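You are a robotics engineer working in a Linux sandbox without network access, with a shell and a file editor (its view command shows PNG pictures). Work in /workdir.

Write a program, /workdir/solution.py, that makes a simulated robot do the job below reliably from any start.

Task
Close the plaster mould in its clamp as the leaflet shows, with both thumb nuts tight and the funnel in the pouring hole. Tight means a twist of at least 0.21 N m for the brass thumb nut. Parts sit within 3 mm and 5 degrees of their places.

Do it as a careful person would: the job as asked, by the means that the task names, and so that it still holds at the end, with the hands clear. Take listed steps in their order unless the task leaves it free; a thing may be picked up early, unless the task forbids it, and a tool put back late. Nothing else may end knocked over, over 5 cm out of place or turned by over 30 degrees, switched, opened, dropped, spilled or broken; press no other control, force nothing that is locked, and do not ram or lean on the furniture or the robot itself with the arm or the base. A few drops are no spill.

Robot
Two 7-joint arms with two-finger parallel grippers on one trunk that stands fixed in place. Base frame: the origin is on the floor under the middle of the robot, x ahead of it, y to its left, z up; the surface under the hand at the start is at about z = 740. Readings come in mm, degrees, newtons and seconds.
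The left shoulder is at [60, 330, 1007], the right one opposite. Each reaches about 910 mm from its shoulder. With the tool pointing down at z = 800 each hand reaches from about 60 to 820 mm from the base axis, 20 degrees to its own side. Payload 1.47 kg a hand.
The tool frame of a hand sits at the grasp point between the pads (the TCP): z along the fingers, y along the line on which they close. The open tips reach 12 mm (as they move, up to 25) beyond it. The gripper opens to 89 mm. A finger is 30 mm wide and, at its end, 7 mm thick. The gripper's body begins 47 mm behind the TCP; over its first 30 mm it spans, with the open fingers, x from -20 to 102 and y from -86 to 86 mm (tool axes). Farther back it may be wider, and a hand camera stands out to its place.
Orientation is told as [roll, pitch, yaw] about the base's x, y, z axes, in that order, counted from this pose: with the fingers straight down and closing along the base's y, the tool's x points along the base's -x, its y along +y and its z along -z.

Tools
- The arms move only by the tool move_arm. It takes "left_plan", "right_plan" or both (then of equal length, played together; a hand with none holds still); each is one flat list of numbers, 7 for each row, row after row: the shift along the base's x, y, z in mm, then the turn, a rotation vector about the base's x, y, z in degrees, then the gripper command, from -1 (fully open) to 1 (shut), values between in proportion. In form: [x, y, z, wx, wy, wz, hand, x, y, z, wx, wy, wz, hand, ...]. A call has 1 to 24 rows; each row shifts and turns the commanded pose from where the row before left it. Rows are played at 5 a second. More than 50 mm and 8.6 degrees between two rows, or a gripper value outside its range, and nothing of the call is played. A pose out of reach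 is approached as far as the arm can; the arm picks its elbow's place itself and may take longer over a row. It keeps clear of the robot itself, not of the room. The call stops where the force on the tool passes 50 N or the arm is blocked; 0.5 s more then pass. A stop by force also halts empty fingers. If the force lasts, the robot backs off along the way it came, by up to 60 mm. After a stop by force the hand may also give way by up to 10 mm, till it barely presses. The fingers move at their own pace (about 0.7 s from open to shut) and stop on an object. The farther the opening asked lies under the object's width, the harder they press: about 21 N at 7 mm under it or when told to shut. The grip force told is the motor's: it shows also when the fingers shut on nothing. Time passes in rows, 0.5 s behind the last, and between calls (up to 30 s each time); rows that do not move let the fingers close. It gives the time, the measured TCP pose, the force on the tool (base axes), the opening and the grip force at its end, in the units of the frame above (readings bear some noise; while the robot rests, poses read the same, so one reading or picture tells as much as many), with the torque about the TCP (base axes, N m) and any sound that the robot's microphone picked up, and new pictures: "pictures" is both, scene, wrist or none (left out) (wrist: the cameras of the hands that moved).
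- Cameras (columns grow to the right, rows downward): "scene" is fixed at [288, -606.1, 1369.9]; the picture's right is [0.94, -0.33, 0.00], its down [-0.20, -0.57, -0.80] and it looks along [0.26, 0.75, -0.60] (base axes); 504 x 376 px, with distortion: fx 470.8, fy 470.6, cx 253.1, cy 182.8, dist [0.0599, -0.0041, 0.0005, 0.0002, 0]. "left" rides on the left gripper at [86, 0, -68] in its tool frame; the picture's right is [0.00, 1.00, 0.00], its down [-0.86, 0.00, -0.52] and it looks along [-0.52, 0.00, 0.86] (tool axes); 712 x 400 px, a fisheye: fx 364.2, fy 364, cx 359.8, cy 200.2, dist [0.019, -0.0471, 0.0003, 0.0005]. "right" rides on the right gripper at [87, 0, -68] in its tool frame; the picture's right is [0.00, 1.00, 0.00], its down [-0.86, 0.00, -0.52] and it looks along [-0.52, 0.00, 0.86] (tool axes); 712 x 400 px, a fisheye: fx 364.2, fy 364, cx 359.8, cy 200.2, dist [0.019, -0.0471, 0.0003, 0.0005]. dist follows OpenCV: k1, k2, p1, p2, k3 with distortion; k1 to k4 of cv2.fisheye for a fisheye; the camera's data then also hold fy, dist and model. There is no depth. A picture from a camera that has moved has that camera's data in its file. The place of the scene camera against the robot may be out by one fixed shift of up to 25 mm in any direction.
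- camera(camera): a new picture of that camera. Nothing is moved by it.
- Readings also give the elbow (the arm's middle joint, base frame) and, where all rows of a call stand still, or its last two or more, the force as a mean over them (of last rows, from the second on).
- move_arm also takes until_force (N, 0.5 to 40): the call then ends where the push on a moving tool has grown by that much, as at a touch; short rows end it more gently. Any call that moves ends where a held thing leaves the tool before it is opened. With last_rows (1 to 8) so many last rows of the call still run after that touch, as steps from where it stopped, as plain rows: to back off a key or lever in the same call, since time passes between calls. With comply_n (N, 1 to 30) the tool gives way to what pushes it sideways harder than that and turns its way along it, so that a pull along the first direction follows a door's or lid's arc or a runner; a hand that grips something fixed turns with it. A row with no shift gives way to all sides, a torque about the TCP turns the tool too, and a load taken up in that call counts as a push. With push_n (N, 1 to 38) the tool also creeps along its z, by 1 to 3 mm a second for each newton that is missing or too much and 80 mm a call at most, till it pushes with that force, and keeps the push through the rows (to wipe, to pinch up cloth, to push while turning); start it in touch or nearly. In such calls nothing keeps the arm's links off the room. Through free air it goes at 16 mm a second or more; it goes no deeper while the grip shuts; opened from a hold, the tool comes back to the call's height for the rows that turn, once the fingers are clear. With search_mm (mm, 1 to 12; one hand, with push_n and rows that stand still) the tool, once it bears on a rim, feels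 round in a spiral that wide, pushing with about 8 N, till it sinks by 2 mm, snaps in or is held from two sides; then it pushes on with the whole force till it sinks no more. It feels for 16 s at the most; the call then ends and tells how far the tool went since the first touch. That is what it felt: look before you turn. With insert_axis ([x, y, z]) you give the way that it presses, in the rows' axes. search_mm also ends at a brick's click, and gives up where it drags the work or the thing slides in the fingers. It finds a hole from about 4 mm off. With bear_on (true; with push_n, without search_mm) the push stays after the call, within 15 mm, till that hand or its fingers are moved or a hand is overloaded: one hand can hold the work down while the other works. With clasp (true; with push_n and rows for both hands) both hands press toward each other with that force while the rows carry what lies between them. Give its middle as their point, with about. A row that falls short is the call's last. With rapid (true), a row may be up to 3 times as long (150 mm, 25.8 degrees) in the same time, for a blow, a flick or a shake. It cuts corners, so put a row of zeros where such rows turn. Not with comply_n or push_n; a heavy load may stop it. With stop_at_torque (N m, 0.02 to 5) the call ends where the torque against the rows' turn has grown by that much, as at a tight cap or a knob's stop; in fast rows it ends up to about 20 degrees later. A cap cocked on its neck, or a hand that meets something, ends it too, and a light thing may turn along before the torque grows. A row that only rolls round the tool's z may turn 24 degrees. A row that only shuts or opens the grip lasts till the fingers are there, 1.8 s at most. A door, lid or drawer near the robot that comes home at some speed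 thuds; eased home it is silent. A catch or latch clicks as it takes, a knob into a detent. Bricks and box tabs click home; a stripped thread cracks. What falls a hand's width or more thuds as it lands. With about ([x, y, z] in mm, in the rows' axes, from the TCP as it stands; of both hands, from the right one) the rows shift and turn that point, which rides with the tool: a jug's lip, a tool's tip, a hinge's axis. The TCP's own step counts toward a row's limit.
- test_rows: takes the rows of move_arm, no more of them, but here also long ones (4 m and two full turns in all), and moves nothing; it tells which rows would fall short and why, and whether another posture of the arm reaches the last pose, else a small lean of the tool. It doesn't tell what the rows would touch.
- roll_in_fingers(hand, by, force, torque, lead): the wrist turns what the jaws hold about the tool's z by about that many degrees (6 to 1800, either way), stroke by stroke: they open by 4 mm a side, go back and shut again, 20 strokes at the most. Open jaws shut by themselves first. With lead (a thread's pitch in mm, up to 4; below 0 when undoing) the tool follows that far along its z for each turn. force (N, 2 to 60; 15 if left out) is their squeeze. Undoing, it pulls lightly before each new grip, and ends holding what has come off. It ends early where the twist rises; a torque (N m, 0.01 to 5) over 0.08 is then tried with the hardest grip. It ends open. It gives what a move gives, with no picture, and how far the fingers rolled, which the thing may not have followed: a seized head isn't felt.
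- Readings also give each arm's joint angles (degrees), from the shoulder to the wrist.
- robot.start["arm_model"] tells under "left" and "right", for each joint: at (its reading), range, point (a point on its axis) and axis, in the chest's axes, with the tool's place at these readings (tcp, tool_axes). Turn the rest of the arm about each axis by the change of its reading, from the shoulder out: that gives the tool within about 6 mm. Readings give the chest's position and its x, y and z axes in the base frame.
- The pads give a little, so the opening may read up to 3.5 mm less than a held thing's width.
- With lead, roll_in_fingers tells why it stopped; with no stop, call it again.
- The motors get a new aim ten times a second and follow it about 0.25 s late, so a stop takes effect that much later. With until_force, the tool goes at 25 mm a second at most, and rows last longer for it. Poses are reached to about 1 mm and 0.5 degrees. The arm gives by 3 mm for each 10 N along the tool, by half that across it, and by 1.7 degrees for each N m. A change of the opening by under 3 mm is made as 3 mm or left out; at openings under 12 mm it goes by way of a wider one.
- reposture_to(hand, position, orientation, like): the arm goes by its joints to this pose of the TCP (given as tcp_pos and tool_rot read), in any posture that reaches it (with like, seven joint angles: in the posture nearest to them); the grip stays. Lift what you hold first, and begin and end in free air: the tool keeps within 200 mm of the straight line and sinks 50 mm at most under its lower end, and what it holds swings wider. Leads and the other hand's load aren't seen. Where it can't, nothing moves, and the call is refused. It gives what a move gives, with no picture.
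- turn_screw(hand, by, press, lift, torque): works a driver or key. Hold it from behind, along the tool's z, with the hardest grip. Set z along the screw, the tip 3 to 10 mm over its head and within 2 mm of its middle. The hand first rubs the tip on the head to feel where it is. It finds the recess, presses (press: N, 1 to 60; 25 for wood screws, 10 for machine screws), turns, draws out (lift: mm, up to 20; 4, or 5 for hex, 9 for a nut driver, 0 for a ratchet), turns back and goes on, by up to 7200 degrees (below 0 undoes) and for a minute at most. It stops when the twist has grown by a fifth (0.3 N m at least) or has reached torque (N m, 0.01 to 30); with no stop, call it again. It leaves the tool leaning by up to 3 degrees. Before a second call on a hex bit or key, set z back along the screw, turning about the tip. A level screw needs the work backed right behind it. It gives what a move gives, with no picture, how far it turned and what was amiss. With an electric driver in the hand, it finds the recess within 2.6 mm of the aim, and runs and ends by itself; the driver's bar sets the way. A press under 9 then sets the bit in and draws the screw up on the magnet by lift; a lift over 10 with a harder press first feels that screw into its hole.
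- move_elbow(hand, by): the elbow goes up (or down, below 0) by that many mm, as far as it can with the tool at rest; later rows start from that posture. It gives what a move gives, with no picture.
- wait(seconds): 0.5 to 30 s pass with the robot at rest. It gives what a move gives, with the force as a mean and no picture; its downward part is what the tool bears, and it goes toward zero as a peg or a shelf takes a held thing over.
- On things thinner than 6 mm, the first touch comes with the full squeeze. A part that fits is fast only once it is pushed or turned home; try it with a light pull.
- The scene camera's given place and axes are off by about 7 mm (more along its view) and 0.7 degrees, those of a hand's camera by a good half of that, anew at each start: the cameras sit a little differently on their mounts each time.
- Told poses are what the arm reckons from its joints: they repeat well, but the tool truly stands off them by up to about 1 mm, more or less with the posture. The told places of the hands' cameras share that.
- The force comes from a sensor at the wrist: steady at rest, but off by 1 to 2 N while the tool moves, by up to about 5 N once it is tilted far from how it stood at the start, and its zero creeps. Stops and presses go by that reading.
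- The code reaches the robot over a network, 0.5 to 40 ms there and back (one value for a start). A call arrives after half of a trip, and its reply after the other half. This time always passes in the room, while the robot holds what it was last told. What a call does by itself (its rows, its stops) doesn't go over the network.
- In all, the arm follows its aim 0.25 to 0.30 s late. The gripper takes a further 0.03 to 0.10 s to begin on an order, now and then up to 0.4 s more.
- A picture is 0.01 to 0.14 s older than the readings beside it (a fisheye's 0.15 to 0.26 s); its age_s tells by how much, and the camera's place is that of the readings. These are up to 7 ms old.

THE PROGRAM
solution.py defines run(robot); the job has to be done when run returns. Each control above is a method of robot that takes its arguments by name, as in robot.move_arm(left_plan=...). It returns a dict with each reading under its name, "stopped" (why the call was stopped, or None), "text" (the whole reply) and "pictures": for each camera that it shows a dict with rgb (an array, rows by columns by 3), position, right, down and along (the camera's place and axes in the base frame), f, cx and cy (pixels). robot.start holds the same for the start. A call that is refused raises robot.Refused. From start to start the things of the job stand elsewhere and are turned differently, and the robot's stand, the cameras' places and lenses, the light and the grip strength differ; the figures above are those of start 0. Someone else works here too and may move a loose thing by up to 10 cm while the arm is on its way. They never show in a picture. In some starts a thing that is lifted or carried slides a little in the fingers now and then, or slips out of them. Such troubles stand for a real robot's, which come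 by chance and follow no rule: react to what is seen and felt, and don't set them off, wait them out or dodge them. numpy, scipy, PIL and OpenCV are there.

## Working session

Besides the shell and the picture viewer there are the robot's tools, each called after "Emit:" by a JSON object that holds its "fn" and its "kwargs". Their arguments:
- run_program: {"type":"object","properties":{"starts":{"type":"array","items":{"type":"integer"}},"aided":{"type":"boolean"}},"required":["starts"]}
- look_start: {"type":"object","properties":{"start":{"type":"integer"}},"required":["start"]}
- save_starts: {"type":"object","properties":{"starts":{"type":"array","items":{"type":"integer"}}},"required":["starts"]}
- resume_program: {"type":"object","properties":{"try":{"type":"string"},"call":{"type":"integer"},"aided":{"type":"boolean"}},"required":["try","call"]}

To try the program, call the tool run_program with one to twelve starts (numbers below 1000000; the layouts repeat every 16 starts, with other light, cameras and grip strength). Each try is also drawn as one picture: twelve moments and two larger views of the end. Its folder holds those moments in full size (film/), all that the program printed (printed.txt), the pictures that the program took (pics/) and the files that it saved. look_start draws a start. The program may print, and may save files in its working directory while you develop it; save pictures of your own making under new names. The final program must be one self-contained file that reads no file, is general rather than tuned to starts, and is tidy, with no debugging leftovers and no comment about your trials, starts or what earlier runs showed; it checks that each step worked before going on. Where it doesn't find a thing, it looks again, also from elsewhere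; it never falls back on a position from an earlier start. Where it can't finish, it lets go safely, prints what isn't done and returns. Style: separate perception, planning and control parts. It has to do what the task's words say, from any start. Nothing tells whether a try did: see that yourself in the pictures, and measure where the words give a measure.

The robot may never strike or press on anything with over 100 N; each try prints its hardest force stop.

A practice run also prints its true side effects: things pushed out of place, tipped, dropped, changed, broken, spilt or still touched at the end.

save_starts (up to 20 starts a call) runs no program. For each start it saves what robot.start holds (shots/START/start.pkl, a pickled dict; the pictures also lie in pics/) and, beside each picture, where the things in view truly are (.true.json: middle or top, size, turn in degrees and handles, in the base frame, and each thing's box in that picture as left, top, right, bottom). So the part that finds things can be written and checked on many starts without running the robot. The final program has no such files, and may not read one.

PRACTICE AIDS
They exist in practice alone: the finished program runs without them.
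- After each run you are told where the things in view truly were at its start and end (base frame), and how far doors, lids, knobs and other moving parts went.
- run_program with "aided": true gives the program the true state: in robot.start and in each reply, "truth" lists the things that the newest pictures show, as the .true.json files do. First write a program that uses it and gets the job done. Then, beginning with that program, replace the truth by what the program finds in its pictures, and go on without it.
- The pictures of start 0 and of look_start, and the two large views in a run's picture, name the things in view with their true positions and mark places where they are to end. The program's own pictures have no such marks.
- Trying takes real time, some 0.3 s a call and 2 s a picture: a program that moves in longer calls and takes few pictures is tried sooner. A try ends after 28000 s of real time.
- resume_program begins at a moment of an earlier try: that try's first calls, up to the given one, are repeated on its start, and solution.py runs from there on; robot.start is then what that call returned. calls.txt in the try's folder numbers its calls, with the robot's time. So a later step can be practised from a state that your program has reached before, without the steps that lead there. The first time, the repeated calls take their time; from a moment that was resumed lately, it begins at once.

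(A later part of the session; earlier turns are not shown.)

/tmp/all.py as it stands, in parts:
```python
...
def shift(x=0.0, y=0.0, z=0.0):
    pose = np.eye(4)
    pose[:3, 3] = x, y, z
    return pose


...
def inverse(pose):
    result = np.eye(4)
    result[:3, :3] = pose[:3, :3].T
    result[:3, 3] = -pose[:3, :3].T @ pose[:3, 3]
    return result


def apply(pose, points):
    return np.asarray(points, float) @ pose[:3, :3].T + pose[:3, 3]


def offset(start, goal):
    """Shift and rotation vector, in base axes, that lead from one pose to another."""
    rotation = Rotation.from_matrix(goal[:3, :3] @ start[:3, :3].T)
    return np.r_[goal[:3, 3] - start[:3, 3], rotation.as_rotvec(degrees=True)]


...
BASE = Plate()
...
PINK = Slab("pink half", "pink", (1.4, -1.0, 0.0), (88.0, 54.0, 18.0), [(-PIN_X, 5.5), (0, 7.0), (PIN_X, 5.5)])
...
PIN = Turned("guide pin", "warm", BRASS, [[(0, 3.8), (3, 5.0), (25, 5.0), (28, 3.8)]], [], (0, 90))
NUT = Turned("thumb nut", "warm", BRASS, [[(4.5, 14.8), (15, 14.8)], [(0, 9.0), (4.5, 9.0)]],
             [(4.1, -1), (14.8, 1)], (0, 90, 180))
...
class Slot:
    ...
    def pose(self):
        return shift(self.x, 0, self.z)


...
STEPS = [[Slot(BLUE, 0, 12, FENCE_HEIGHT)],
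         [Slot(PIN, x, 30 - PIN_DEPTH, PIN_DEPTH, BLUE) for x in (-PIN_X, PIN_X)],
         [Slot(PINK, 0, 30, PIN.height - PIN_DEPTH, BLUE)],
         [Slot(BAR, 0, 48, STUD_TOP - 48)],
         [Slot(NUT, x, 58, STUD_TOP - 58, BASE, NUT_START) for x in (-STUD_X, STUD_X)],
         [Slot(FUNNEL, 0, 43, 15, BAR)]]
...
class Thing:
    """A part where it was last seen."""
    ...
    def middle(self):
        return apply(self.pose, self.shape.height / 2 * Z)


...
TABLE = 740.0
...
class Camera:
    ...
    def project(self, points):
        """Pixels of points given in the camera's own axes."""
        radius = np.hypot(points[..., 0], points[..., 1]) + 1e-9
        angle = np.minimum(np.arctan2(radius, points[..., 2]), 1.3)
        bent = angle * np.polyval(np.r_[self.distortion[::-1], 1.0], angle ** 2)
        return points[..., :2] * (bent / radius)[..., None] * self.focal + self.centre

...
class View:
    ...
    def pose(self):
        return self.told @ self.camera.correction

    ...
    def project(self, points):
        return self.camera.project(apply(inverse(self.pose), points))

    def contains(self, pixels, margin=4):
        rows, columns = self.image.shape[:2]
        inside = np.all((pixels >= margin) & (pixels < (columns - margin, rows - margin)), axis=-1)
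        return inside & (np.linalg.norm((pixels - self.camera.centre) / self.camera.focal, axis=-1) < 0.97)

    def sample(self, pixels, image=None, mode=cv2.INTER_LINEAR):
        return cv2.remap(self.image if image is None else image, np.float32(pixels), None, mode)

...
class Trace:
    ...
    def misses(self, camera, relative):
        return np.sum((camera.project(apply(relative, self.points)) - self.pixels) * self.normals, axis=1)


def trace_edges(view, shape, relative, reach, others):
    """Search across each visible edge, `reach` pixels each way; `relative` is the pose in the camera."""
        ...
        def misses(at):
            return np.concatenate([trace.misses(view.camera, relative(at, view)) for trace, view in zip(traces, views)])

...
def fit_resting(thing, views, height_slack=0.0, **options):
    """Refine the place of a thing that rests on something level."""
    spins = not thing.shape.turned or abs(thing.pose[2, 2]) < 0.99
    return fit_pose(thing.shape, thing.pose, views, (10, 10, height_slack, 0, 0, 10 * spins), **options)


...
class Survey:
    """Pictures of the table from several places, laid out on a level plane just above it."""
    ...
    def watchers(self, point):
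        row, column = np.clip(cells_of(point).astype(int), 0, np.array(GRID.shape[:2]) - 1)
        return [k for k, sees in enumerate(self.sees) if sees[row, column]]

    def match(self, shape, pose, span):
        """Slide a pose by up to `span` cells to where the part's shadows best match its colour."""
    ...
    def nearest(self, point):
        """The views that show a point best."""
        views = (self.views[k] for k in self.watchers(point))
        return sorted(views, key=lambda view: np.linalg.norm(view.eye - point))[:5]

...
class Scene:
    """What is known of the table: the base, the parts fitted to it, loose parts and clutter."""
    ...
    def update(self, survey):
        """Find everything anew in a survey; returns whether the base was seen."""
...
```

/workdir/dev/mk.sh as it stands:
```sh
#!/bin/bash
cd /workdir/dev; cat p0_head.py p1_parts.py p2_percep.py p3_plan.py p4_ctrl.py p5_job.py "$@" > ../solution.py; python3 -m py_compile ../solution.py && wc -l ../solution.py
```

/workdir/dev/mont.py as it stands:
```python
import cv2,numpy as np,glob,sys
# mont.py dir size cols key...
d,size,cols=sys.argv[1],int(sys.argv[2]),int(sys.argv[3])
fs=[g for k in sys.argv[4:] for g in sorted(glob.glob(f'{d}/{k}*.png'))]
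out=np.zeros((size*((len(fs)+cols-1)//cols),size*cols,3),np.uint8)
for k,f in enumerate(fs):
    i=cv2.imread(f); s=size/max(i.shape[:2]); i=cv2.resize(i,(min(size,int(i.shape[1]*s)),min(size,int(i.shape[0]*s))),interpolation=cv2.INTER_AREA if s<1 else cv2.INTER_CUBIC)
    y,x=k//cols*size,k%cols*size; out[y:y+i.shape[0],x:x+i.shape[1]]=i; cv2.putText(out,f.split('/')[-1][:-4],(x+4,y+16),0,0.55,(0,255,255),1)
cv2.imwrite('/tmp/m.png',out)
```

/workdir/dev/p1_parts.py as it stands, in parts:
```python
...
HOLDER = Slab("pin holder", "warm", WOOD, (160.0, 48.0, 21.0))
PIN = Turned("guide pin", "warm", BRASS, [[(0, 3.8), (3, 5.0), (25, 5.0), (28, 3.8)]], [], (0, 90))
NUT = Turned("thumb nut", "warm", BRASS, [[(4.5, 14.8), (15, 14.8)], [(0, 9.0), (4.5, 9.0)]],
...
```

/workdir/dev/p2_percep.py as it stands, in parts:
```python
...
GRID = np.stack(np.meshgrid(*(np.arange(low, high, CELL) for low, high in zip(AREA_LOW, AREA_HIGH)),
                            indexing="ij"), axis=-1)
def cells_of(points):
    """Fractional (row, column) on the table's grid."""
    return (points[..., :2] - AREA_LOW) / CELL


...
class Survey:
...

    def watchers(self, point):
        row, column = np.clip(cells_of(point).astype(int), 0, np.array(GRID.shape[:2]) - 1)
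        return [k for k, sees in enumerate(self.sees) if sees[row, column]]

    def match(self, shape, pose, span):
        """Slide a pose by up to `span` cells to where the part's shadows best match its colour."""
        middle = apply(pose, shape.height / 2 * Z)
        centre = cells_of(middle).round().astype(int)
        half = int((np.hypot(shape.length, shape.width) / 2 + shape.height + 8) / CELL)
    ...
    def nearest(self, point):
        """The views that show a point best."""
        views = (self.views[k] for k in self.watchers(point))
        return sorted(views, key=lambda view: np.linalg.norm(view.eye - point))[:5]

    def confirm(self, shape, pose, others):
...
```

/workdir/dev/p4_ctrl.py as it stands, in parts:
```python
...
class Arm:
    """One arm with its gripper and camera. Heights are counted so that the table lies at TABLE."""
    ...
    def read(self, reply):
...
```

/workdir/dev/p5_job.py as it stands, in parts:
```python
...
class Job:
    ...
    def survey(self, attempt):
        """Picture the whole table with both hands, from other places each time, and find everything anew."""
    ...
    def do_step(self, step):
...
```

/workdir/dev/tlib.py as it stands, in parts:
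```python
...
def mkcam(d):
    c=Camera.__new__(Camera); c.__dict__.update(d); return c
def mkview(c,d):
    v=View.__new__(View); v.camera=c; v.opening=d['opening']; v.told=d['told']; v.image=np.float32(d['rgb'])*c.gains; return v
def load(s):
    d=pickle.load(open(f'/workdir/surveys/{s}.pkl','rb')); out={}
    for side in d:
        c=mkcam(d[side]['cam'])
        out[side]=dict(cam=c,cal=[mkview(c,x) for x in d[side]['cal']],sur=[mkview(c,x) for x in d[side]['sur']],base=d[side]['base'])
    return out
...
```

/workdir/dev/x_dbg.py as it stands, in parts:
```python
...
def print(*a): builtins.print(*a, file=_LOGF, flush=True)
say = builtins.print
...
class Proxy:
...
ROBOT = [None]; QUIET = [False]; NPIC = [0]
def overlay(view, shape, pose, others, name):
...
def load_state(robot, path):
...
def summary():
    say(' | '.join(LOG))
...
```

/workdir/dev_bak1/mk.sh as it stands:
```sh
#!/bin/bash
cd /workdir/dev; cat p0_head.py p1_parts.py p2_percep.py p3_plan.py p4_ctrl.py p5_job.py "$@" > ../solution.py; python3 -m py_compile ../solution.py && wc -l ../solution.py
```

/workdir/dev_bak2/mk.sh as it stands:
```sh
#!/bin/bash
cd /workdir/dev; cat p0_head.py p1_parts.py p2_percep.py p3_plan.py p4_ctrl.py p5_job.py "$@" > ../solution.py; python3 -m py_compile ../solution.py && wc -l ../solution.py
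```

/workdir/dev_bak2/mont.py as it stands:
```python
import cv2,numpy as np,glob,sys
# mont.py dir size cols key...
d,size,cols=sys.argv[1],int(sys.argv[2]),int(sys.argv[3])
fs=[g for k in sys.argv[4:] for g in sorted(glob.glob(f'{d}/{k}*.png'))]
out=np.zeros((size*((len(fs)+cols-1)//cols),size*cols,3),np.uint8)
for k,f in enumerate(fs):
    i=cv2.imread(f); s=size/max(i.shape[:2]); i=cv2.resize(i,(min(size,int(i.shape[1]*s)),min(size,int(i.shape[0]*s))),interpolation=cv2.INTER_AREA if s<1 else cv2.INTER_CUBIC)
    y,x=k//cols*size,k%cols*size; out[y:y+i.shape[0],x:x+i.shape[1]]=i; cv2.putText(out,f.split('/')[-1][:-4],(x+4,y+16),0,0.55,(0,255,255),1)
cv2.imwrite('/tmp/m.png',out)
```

```bash
cd /workdir/dev; ls ../runs/023_start109/pics | sed -n '40,70p' | tr '\n' ' '; sed -n '280,294p' ../runs/023_start109/calls.txt; head -3 ../runs/023_start109/calls.txt; python3 mont.py ../runs/023_start109 500 3 f034 f035 f036 f038 f039 f040; sed -n '37,60p' ../runs/023_start109/log.txt | cut -c1-150
```

```text
094_right.png 100_right.json 100_right.png 104_right.json 104_right.png 108_right.json 108_right.png 111_right.json 111_right.png 115_right.json 115_right.png 118_right.json 118_right.png 122_right.json 122_right.png 125_right.json 125_right.png 129_right.json 129_right.png 136_left.json 136_left.png 141_left.json 141_left.png 144_left.json 144_left.png 150_left.json 150_left.png 153_left.json 153_left.png 165_left.json 165_left.png 280 379.2 s wait
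281 379.2 s camera
282 381.0 s move_arm
283 383.1 s move_arm
284 384.1 s wait
285 384.1 s camera
286 385.6 s move_arm
287 386.4 s move_arm
288 387.4 s wait
289 390.1 s move_arm
290 391.0 s move_arm
291 394.3 s move_arm
292 395.3 s wait
293 395.3 s camera
294 399.8 s move_arm
1 1.8 s reposture_to
2 4.1 s reposture_to
3 5.7 s reposture_to
[143] pin:l
   [148] f014_pin rest d=[-0.65  0.75  0.    0.    0.    0.  ] s=0.83 n=59
   settle (-0.3 -0.1 0.1 0.1)
   feel False [-0.61 -0.44 -0.4   0.03 -0.1  -0.1 ] [ 0.3 -0.2  0.5]
   [152] f015_pin rest d=[ 0.03 -0.02  0.18  0.    0.    0.  ] s=0.91 n=127
   settle (-0.0 0.6 -0.6 0.2)
   [156] f016_pin hand d=[-0.24 -0.02 -0.01 -0.02 -0.01 -0.  ] s=0.45 n=31
   [161] f017_pin hand d=[-0.01 -0.02  0.17  0.   -0.01 -0.  ] s=0.74 n=51
   [161] f018_pin hand d=[-0.89 -0.03  1.12 -0.    0.48 -0.  ] s=0.75 n=52
   [161] f019_base rest d=[ 0.83  0.63 -0.49 -0.   -0.    0.04] s=0.97 n=183
   [161] f020_blue rest d=[ 0.06 -1.09  0.   -0.    0.    0.19] s=0.95 n=168
   settle (0.6 -0.3 -0.4 0.3)
   [164] f021_pin hand d=[ 0.   -0.    0.09 -0.    0.   -0.  ] s=0.54 n=37
   [164] f022_pin hand d=[-0.7  -0.02  0.85 -0.    0.33 -0.  ] s=0.57 n=39
   [164] f023_base rest d=[-0.1  -0.68  0.41 -0.   -0.    0.01] s=0.96 n=178
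   [164] f024_blue rest d=[-0.    0.15  0.    0.    0.   -0.03] s=0.95 n=163
   settle (-0.3 0.4 -0.0 0.2)(-0.4 0.2 -0.2 0.3)(0.7 -0.5 1.0 0.2)
   feel True [ 0.4  -0.56 13.36  0.32 -0.06  0.02] [ 0.1 -0.1  1.1]
   press [-0.4   0.6  -6.6  -0.61  0.06 -0.  ] [ 0.6 -0.2  0.3] None
   press [-2.4   0.7  -4.7  -0.18 -1.72 -0.19] [ 1.7 -0.3  0.3] stopped in row 2 (left hand): it sank and bears again, or is held from two sides; the 
[170] seek [-2.4  0.7 -4.7]
   [177] f025_base rest d=[ 0.02  0.23 -0.2  -0.    0.   -0.01] s=0.99 n=388
   [177] f026_pin rest d=[-0.57 -0.46 -0.23  0.17 -0.32 -0.  ] s=1.00 n=82
STATE 177
```

View /tmp/m.png

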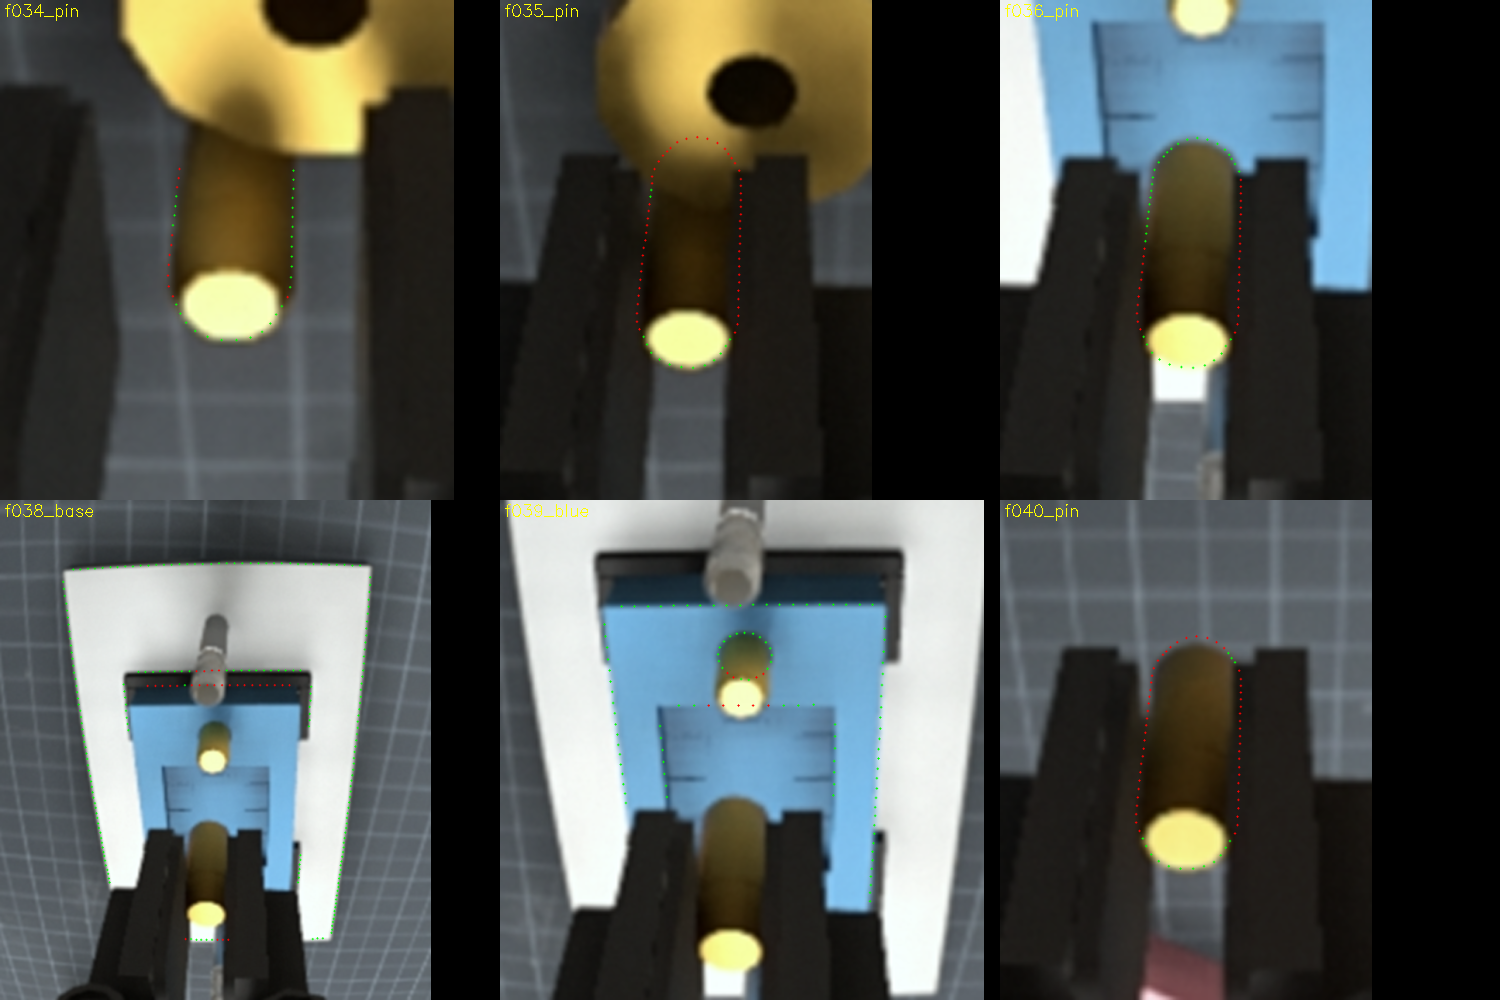

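```bash
cd /workdir/dev; cat > x_t.py <<'E'

def run(robot):
    ROBOT[0] = r = Proxy(robot)
    job, _ = load_state(r, '/workdir/runs/023_start109/state266.pkl')
    play = Arm.play
    def p(self, steps, **o):
        res = play(self, steps, **o)
        if self.load: say(len(steps), np.sum(steps, axis=0), 'pose', self.pose[:3, 3], 'aim-pose', offset(self.pose, self.aim), self.force, self.reply['text'][:0], self.reply['stopped'])
        return res
    Arm.play = p
    try: job.do_step(STEPS[1])
    except Trouble as t: say(t, job.active.reply['text'])
    summary()
E
./mk.sh x_dbg.py x_t.py
```

```text
1754 ../solution.py
```

Emit:
{"fn": "resume_program", "kwargs": {"try": "023_start109", "call": 266}}

```text
start 109: the program ran to its end; ended at 372 s after 24 calls; force stops 0; side effects: mould pin is still touched; picture: runs/024_start109/film.png
truly, at the start (base frame, mm): mould clamp base middle [628.0, -90.0, 774.0], turned 94.0 degrees; blue mould half middle [723.0, 87.0, 749.0], turned -114.0 degrees; pink mould half middle [437.0, -301.0, 749.0], turned -37.0 degrees; clamp bar middle [487.0, -5.0, 745.0], turned -72.0 degrees; brass guide pin middle [647.0, 270.0, 754.0], turned 82.0 degrees; brass guide pin middle [562.0, 42.0, 754.0], turned 7.0 degrees; small yellow funnel middle [568.0, -259.0, 760.0], turned -3.0 degrees; brass thumb nut middle [569.0, 61.0, 747.0], turned -169.0 degrees; brass thumb nut middle [689.0, 294.0, 747.0], turned 45.0 degrees; pin holder middle [635.0, 155.0, 750.0], turned -90.0 degrees; short upright panel middle [532.0, -515.0, 778.0], turned -90.0 degrees; short upright panel middle [574.0, -515.0, 778.0], turned -90.0 degrees
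truly, at the end (base frame, mm): mould clamp base middle [628.0, -90.0, 774.0], turned 94.0 degrees; blue mould half middle [628.0, -90.0, 761.0], turned 94.0 degrees; pink mould half middle [437.0, -301.0, 749.0], turned -37.0 degrees; clamp bar middle [487.0, -5.0, 745.0], turned -72.0 degrees; brass guide pin middle [626.0, -57.0, 771.0], turned -125.0 degrees; brass guide pin middle [626.0, -54.0, 799.0], turned 11.0 degrees; small yellow funnel middle [568.0, -259.0, 760.0], turned -3.0 degrees; brass thumb nut middle [569.0, 61.0, 747.0], turned -169.0 degrees; brass thumb nut middle [689.0, 294.0, 747.0], turned 45.0 degrees; pin holder middle [635.0, 155.0, 750.0], turned -90.0 degrees; mould leaflet middle [879.0, -60.0, 873.0], turned -90.0 degrees; sealed casting stone tub middle [900.0, -395.0, 813.0], turned -98.0 degrees
6 [ 0.    0.   80.84  0.    0.    0.  ] pose [561.48  40.62 861.66] aim-pose [ 0.2  -0.26  0.43  0.2   0.3  -0.  ] [ 0.  -0.7 -0.4]  None
8 [ 63.77 -97.33  -0.    -0.    -0.02   4.35] pose [626.18 -56.48 861.46] aim-pose [-0.74 -0.49  0.63  0.07  0.29  0.05] [ 0.3 -0.1 -0.2]  None
4 [ -1.57   0.63 -41.1    0.19   0.3    0.  ] pose [625.68 -55.88 826.16] aim-pose [-0.97 -0.27 -5.9  -0.22  0.37  0.1 ] [-1.  -1.1  8.2]  None
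1 [-0.97 -0.27 -5.9  -0.22  0.37  0.1 ] pose [625.78 -54.38 825.16] aim-pose [-1.07 -1.77 -4.9  -0.31  0.26  0.1 ] [-0.9 -0.2 12.8]  None
the right arm fell short of its pose clock: 372.0
left_tcp_pos: [379.7, 330.4, 1080.6]
left_tool_rot: [0.0, -0.2, 40.2]
left_wrist_force: [0.4, -0.3, 0.3]
left_moment: [0.05, 0.05, 0.01]
left_width: 88.3
left_grasp_force: 0.1
left_joint angles: [1.8, -30.9, -1.3, 126.8, -0.8, 83.9, -139.1]
left_elbow: [-44.7, 334.9, 1284.8]
right_tcp_pos: [625.8, -54.4, 824.3]
right_tool_rot: [0.3, 0.3, -85.8]
right_wrist_force: [-0.9, -0.2, 12.8]
right_moment: [0.02, 0.11, -0.01]
right_width: 10.1
right_grasp_force: 28.1
right_joint angles: [25.3, 39.2, 0.8, 85.4, -0.3, 55.0, -68.1]
right_elbow: [263.9, -232.9, 1201.0]
right joints allow a turn about the tool's z of: [270.0, -130.0]
chest position: [-0.2, -0.0, 1007.0]
chest axes: [[1.0, 0.0, 0.0003], [0.0, 1.0, 0.0], [-0.0003, 0.0, 1.0]]
pin:r | TROUBLE the right arm fell short of its pose
```

```bash
cd /workdir/dev; ls ../runs/023_start109/survey* ../runs/023_start111/survey* | xargs -n1 basename | tr '\n' ' '; cat > t_sv.py <<'E'
exec(open('tlib.py').read())
SLOTS=[s for st in STEPS for s in st]
def loadsurvey(run,n):
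    ds=pickle.load(open(f'../runs/{run}/survey{n}.pkl','rb')); b=pickle.load(open(f'../runs/{run}/before{n}.pkl','rb'))
    views=[mkview(mkcam(d['cam']),d) for d in ds]; sc=Scene(); sc.base=Thing(BASE,b['base']); sc.fitted={SLOTS[k]:v for k,v in b['fitted'].items()}
    return sc,Survey(views)
if __name__=='__main__':
    conf=Survey.confirm
    def c(self,shape,pose,others):
        r,p=conf(self,shape,pose,others)
        if shape is PIN:
            m=self.match(shape,p,0)[0]; print('   pin',Thing(shape,p).middle().round(1),'up %.0f rating %.2f match %.2f support %.2f'%(p[2,2],r,m,r*r/max(m,1e-3)),len(self.watchers(p[:3,3])))
        return r,p
    Survey.confirm=c
    for a in sys.argv[1:]:
        run,n=a.split(':'); sc,sv=loadsurvey('023_start'+run,n); print(a); sc.update(sv)
        print([(t.shape.name,t.middle().round(0)) for t in sc.loose if t.shape in (PIN,NUT)])
E
python3 t_sv.py 109:222 111:305 111:357
```

```text
survey109.pkl survey222.pkl survey266.pkl survey342.pkl survey415.pkl survey488.pkl survey562.pkl survey635.pkl survey715.pkl survey759.pkl survey803.pkl survey847.pkl survey891.pkl survey935.pkl survey109.pkl survey163.pkl survey305.pkl survey357.pkl survey409.pkl survey461.pkl survey513.pkl survey570.pkl survey622.pkl survey674.pkl survey726.pkl survey782.pkl survey834.pkl survey890.pkl 109:222
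   pin [562.   39.9 754. ] up 1 rating 0.46 match 0.43 support 0.50 7
   pin [ 666.7 -442.2  754. ] up 1 rating 0.25 match 0.30 support 0.21 4
   pin [ 521.4 -444.5  754. ] up 1 rating 0.23 match 0.30 support 0.18 6
   pin [ 532.2 -443.5  745. ] up 0 rating 0.35 match 0.37 support 0.33 6
   pin [ 532.4 -443.5  745. ] up 0 rating 0.35 match 0.36 support 0.33 6
   pin [ 663.2 -447.   745. ] up 0 rating 0.25 match 0.37 support 0.16 3
   pin [ 660.8 -443.3  745. ] up 0 rating 0.28 match 0.32 support 0.25 4
[('thumb nut', array([691., 292., 748.])), ('thumb nut', array([569.,  60., 748.]))]
111:305
   pin [742.9 272.7 754. ] up 1 rating 0.57 match 0.56 support 0.59 6
   pin [742.9 272.7 754. ] up 1 rating 0.57 match 0.56 support 0.59 6
   pin [742.9 272.7 754. ] up 1 rating 0.58 match 0.56 support 0.59 6
   pin [241.3 108.6 754. ] up 1 rating 0.00 match 0.42 support 0.00 1
   pin [753.1 283.4 745. ] up 0 rating 0.58 match 0.57 support 0.60 6
   pin [241.  105.6 745. ] up 0 rating 0.38 match 0.40 support 0.37 1
   pin [ 718.8 -443.9  745. ] up 0 rating 0.24 match 0.38 support 0.16 3
   pin [ 581.3 -443.3  745. ] up 0 rating 0.25 match 0.38 support 0.17 4
   pin [241.3 108.6 754. ] up 1 rating 0.00 match 0.42 support 0.00 1
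   pin [242.5 -87.6 754. ] up 1 rating 0.24 match 0.30 support 0.18 1
   pin [ 719.2 -438.7  754. ] up 1 rating 0.27 match 0.30 support 0.24 3
   pin [ 574.7 -444.   754. ] up 1 rating 0.20 match 0.29 support 0.14 4
   pin [241.  105.6 745. ] up 0 rating 0.38 match 0.40 support 0.37 1
   pin [ 718.8 -443.9  745. ] up 0 rating 0.24 match 0.38 support 0.16 3
   pin [ 581.3 -443.3  745. ] up 0 rating 0.25 match 0.38 support 0.17 4
   pin [ 575.7 -452.   745. ] up 0 rating 0.23 match 0.40 support 0.14 3
[('thumb nut', array([ 561., -234.,  748.])), ('thumb nut', array([653., 362., 748.])), ('guide pin', array([753., 283., 745.]))]
111:357
   pin [742.4 272.7 754. ] up 1 rating 0.57 match 0.55 support 0.58 5
   pin [739.3 277.6 754. ] up 1 rating 0.43 match 0.46 support 0.41 5
   pin [742.4 272.7 754. ] up 1 rating 0.57 match 0.55 support 0.58 5
   pin [742.4 272.7 754. ] up 1 rating 0.57 match 0.55 support 0.58 5
   pin [ 584.2 -441.7  745. ] up 0 rating 0.29 match 0.34 support 0.25 5
   pin [ 716.7 -444.9  745. ] up 0 rating 0.25 match 0.34 support 0.17 4
   pin [ 760.1 -476.8  745. ] up 0 rating 0.36 match 0.34 support 0.38 1
   pin [ 577.7 -452.1  745. ] up 0 rating 0.26 match 0.32 support 0.22 4
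[('thumb nut', array([653., 362., 748.])), ('thumb nut', array([ 561., -233.,  748.])), ('guide pin', array([742., 273., 754.]))]
```

```bash
cd /workdir/dev; cat > /tmp/a.py <<'E'
__name__='x'
exec(open('t_sv.py').read())
tiles=[]
for run,n,p in (('111',305,(742.6,272.7)),('109',222,(562,40.5)),('107',193,None)):
    sc,sv=loadsurvey('023_start'+run,n)
    if p is None:
        sc.update(sv); p=[t for t in sc.loose if t.shape is PIN][0].pose[:2,3]
    pose=shift(*p,TABLE); row=[]
    for v in sv.nearest(pose[:3,3]+14*Z):
        c=v.project(pose[:3,3]+14*Z).round().astype(int); r=28
        im=cv2.getRectSubPix(v.image,(2*r,2*r),(float(c[0]),float(c[1])))
        im=cv2.resize(np.uint8(np.clip(im[...,::-1]*1.3,0,255)),None,fx=5,fy=5,interpolation=cv2.INTER_CUBIC)
        rel=inverse(v.pose)@pose; tr=trace_edges(v,PIN,rel,2,[]); px=v.camera.project(apply(rel,tr.points)); ok=tr.found&(np.abs(tr.misses(v.camera,rel))<1.8)
        for q,o in zip(px,ok): cv2.circle(im,tuple(int(x) for x in ((q-c+r-0.5+0.5)*5).round()),1,(0,255,0) if o else (0,0,255),-1)
        row.append(im)
    tiles.append(np.hstack(row))
cv2.imwrite('/tmp/m.png',np.vstack(tiles))
E
python3 /tmp/a.py
```

```text
(no output)
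```

View /tmp/m.png

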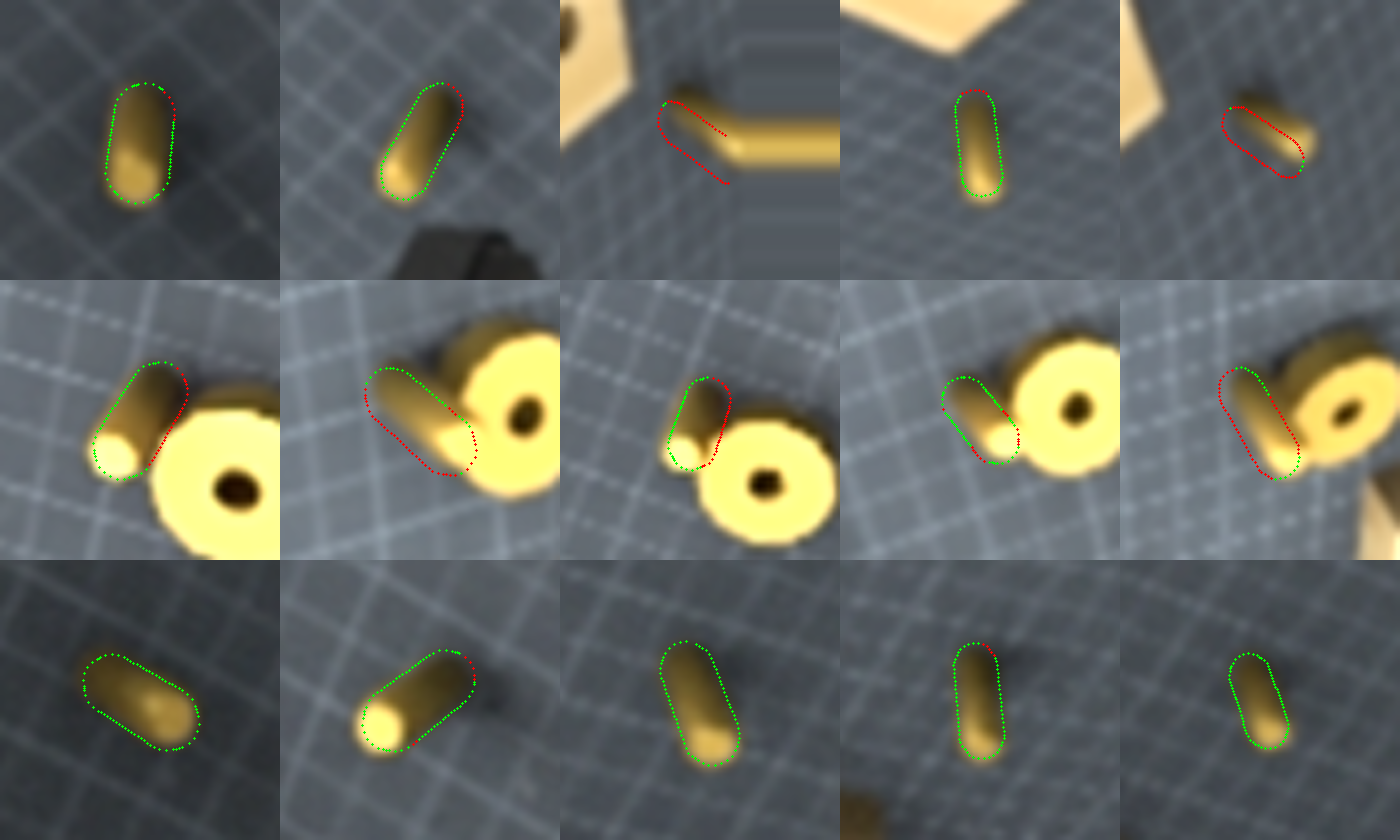

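```bash
cd /workdir/dev; python3 - <<'E'
import re
p=open('p2_percep.py').read()
p=p.replace('''    def watchers(self, point):
        row, column = np.clip(cells_of(point).astype(int), 0, np.array(GRID.shape[:2]) - 1)
        return [k for k, sees in enumerate(self.sees) if sees[row, column]]
''','''    def watchers(self, point):
        """The views that show a point best. They are those of one hand, as the two disagree by a few mm."""
        row, column = np.clip(cells_of(point).astype(int), 0, np.array(GRID.shape[:2]) - 1)
        seeing = sorted((k for k, sees in enumerate(self.sees) if sees[row, column]),
                        key=lambda k: np.linalg.norm(self.views[k].eye - point))
        same = [k for k in seeing if self.views[k].camera is self.views[seeing[0]].camera]
        return same[:4] if len(same) > 1 else seeing[:4]
''')
p=p.replace('''        """The views that show a point best."""
        views = (self.views[k] for k in self.watchers(point))
        return sorted(views, key=lambda view: np.linalg.norm(view.eye - point))[:5]
''','''        return [self.views[k] for k in self.watchers(point)]
''')
open('p2_percep.py','w').write(p)
p=open('p1_parts.py').read()
p=p.replace('''[[(0, 3.8), (3, 5.0), (25, 5.0), (28, 3.8)]], [], (0, 90))''','''[[(0, 3.8), (3, 4.85), (25, 4.85), (28, 3.8)]], [(3.8, 1)], (0, 90))''')
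open('p1_parts.py','w').write(p)
p=open('t_sv.py').read()
p=p.replace("views=[mkview(mkcam(d['cam']),d) for d in ds]","cams={}; views=[mkview(cams.setdefault(d['cam']['correction'].tobytes(),mkcam(d['cam'])),d) for d in ds]")
open('t_sv.py','w').write(p)
E
cat > t_sv2.py <<'E'
__name__='x'
exec(open('t_sv.py').read())
import glob
find=Survey.find; conf=Survey.confirm; R=[]
def c(self,shape,pose,others):
    r,p=conf(self,shape,pose,others); R.append((r,Thing(shape,p))); return r,p
def f(self,shape,others=(),**k):
    R.clear(); t=find(self,shape,others,**k)
    best=max([r for r,_ in R],default=0)
    rival=max([r for r,x in R if t and np.linalg.norm(x.middle()-t.middle())<40 and abs(x.pose[2,2]-t.pose[2,2])>0.3],default=0)
    OUT.append(f"{shape.name.split()[0 if 'half' in shape.name else -1][:3]}{'' if t else '!'}{'' if not t or t.pose[2,2]>.9 else '_'}{best*100:.0f}"+(f'/{rival*100:.0f}' if rival>best-0.2 else '')); return t
Survey.confirm=c; Survey.find=f
items=[]
for d in sorted(glob.glob('../runs/'+sys.argv[1]+'_start*')):
    ns=sorted(int(re.findall(r'survey(\d+)',x)[0]) for x in glob.glob(d+'/survey*.pkl'))
    items+=[(d.split('/')[-1],n) for n in ns[:int(sys.argv[2])]]
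for run,n in items[int(sys.argv[3])::2]:
    OUT=[]; sc,sv=loadsurvey(run,n); t=time.time(); sc.update(sv); print(run[4:],n,' '.join(OUT),'%.0fs'%(time.time()-t),flush=True)
E
(python3 t_sv2.py 023 4 0 > /tmp/o0.txt & python3 t_sv2.py 023 4 1 > /tmp/o1.txt; wait); sort /tmp/o0.txt /tmp/o1.txt
```

```text
start101 109 blu93 pin92 bar88 hol93 fun_96 nut95 nut91 pin94 pin91 10s
start101 165 blu91 pin95 bar91 hol92 fun_94 nut93 nut91 pin94 pin90 10s
start101 346 bar93 hol90 fun_97 nut96 nut88/69 9s
start103 109 blu93 pin92 bar96 hol86 fun81 nut94 nut89 pin90 pin79 13s
start103 299 bar97 hol86 fun85 nut94 nut93 7s
start104 109 blu91 pin90 bar87 hol90 fun93 nut96 nut93 pin87 pin84 11s
start104 193 pin95 bar96 hol96 fun95 nut94 nut92 pin92 pin83 8s
start104 245 pin90 bar95 hol93 fun95 nut94 nut94 pin91 pin86 9s
start105 109 blu98 pin94 bar93 hol91 fun95 nut95 nut93 pin94 pin93 7s
start106 109 blu88 pin96 bar95 hol90 fun94 nut92 nut83 pin95 pin80 10s
start106 263 pin93 bar96 hol96 fun87 nut91 nut87/77 pin!26 9s
start106 307 pin92 bar96 hol92 fun97 nut93 nut86/76 pin!29 9s
start106 351 pin96 bar94 hol90 fun94 nut89 nut87 pin!31 11s
start107 109 blu90 pin96 bar91 hol91 fun96 nut96 nut92 pin87 pin84 9s
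start107 193 pin85 bar94 hol97 fun87 nut92 nut89/70 pin92 pin90 9s
start107 245 pin92 bar89 hol93 fun96 nut93 nut89 pin82 pin81 10s
start107 297 pin96 bar91 hol93 fun96 nut96 nut92 pin89 pin86 9s
start109 109 blu92 pin73 bar96 hol95 fun92 nut88 nut80/64 pin81 pin68 11s
start109 222 pin72 bar93 hol97 fun88 nut87/78 nut82/65 pin76 10s
start109 266 pin78 bar90 hol89 fun86 nut90/74 nut80 pin57 11s
start109 342 pin73 bar96 hol93 fun92 nut92 nut83 pin84 8s
start110 109 blu91 pin91 bar93 hol94 fun92 nut94 nut93 pin92 pin90 7s
start110 165 blu93 pin91 bar91 hol97 fun90 nut94 nut90/76 pin95 pin92 8s
start110 259 pin90 bar93 hol93 fun97 nut92 nut86/77 pin93 pin_87 8s
start110 372 pin91 bar92 hol93 fun91 nut93 nut93 pin_89 7s
start111 109 blu88 pin91 bar79 hol92 fun96 nut94 nut85 pin88 pin83 11s
start111 163 blu90 pin74 bar92 hol94 fun89 nut93 nut86/66 pin93 pin89 13s
start111 305 pin65 bar93 hol91 fun95 nut93 nut89 pin84/72 11s
start111 357 pin86 bar83 hol93 fun96 nut95 nut87 pin86 9s
start112 109 blu90 pin92 bar93 hol92 fun83 nut94 nut91 pin92 pin87 10s
start112 228 pin91 bar90 hol93 fun93 nut94 nut93 pin75 9s
start112 284 pin97 bar90 hol93 fun93 nut91 nut88 pin82 10s
start112 336 pin92 bar93 hol92 fun84 nut95 nut94 pin89 9s
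start98 109 blu95 pin95 bar91 hol94 fun95 nut95 nut93 pin93 pin85 7s
start98 226 pin92 bar81 hol98 fun89 nut94 nut92 pin93 7s
start98 278 pin93 bar85 hol93 fun94 nut95 nut90 pin93 6s
start98 330 pin95 bar91 hol94 fun95 nut94 nut93 pin85 7s
start99 109 blu91 pin94 bar93 hol88 fun91 nut95 nut93 pin93 pin_88 7s
start99 195 pin91 bar95 hol91 fun79 nut94 nut91 pin89 pin_88 8s
start99 247 pin96 bar92 hol90 fun97 nut95 nut83/69 pin92 pin_89 8s
```

```bash
cd /workdir/dev; cat > /tmp/a.py <<'E'
__name__='x'
exec(open('t_sv.py').read())
tiles=[]
for run,n,shape in (('111',305,PINK),('109',222,PINK),('109',266,PIN)):
    sc,sv=loadsurvey('023_start'+run,n); sc.update(sv); t=[t for t in sc.loose if t.shape is shape][0]; row=[]
    vs=sv.nearest(t.middle()); print(run,t.middle(),len(vs),fit_resting(t,vs,reaches=(3,2),tolerance=1.8).support)
    for v in (vs*4)[:4]:
        im=overlay(v,shape,t.pose,[],size=380); s=380/max(im.shape[:2]); im=cv2.resize(im,None,fx=s,fy=s); o=np.zeros((380,380,3),np.uint8); o[:im.shape[0],:im.shape[1]]=im[:380,:380]; row.append(o)
    tiles.append(np.hstack(row))
cv2.imwrite('/tmp/m.png',np.vstack(tiles))
E
python3 /tmp/a.py
```

```text
111 [ 737.61 -343.26  749.  ] 4 0.7829861111111112
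109 [ 436.73 -300.9   749.  ] 4 0.9723756906077348
109 [561.38  42.11 754.  ] 4 0.7046979865771812
```

View /tmp/m.png

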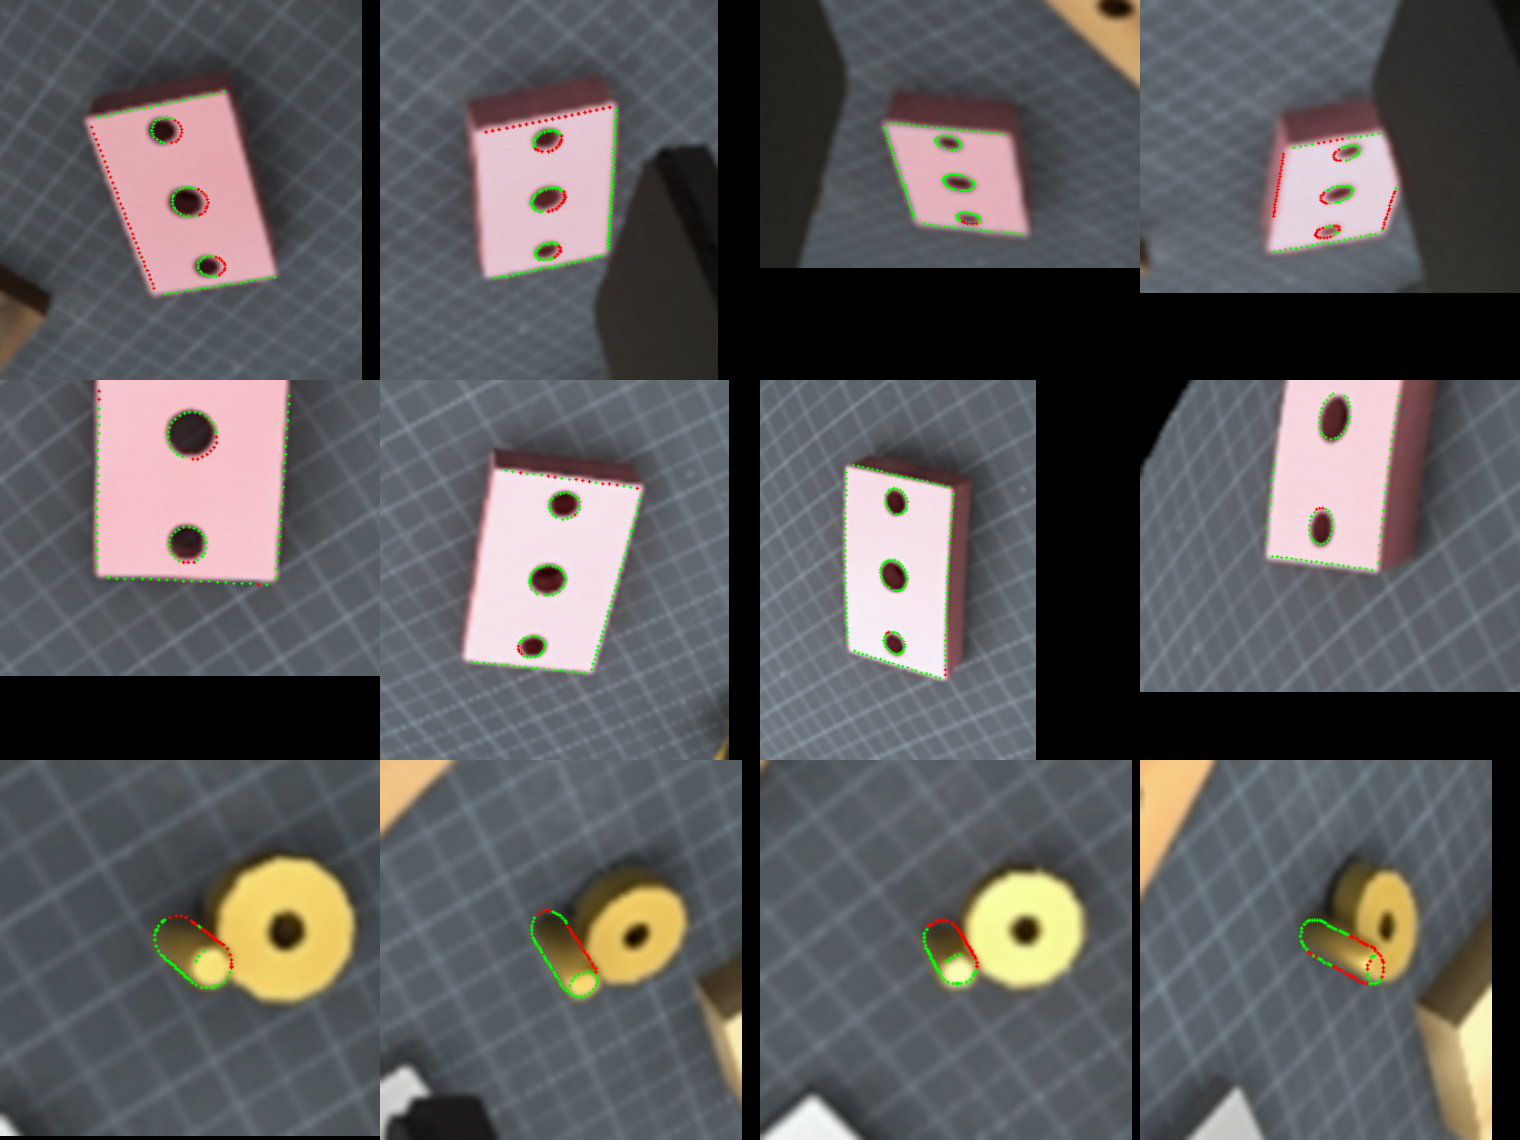

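```bash
cd /workdir/dev; cat > /tmp/a.py <<'E'
__name__='x'
exec(open('t_sv.py').read())
import glob
for d in sorted(glob.glob('../runs/023_start*')):
    run=d.split('/')[-1]; sc,sv=loadsurvey(run,109); st=pickle.load(open(d+'/state109.pkl','rb'))
    out=[]
    for name,pose,pts in [('pink',[p for n,p in st['loose'] if n=='pink half'][0],[(x,y,18) for x in (-20,20) for y in (-15,15)]),('plate',st['base'],[(x,y,12) for x in (-70,0,70) for y in (-40,40)])]:
        vals=[]
        for v in sv.nearest(pose[:3,3]):
            px=v.project(apply(pose,pts)); px=px[v.contains(px)]
            if not len(px): continue
            r,g,b=np.median(v.sample(px[None])[0],axis=0); tot=r+g+b+30
            vals.append('%.0f(%d)'%(1000*((r-g)/tot-2*max((g-b)/tot,0)),g))
        out.append(name+' '+' '.join(vals))
    print(run[9:],' | '.join(out))
E
python3 /tmp/a.py
```

```text
101 pink 111(166) 116(160) 98(173) 100(151) | plate -8(238) -11(203) -10(213) -12(184)
103 pink 105(163) 77(194) 77(198) 77(194) | plate -10(216) -10(207) -8(236) -10(200)
104 pink 47(212) 60(202) 49(210) 65(200) | plate -7(203) -15(166) -13(200) -11(177)
105 pink 101(172) 84(182) 78(189) 79(190) | plate -14(172) -11(172) -21(143) -10(195)
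106 pink 87(194) 89(188) 124(155) | plate -8(202) -8(213) -5(143) -10(217)
107 pink 72(196) 76(194) | plate -9(212) -11(180) -14(202) -8(238)
109 pink 50(211) 27(226) 30(224) 24(229) | plate -12(231) -13(213) -16(192) -13(214)
110 pink 110(166) 83(181) 68(188) 78(184) | plate -10(171) -9(176) -6(149) -10(187)
111 pink 99(168) 72(182) 63(187) | plate -12(163) -10(190) -9(199) -12(167)
112 pink 126(166) 123(170) 111(183) 109(185) | plate -17(158) -14(165) -7(178) -9(189)
98 pink 124(153) 107(193) 100(185) 98(190) | plate -18(198) -11(194) -14(212) -21(154)
99 pink 96(148) 86(158) 107(142) | plate -12(151) -11(131) -9(171) -17(145)
```

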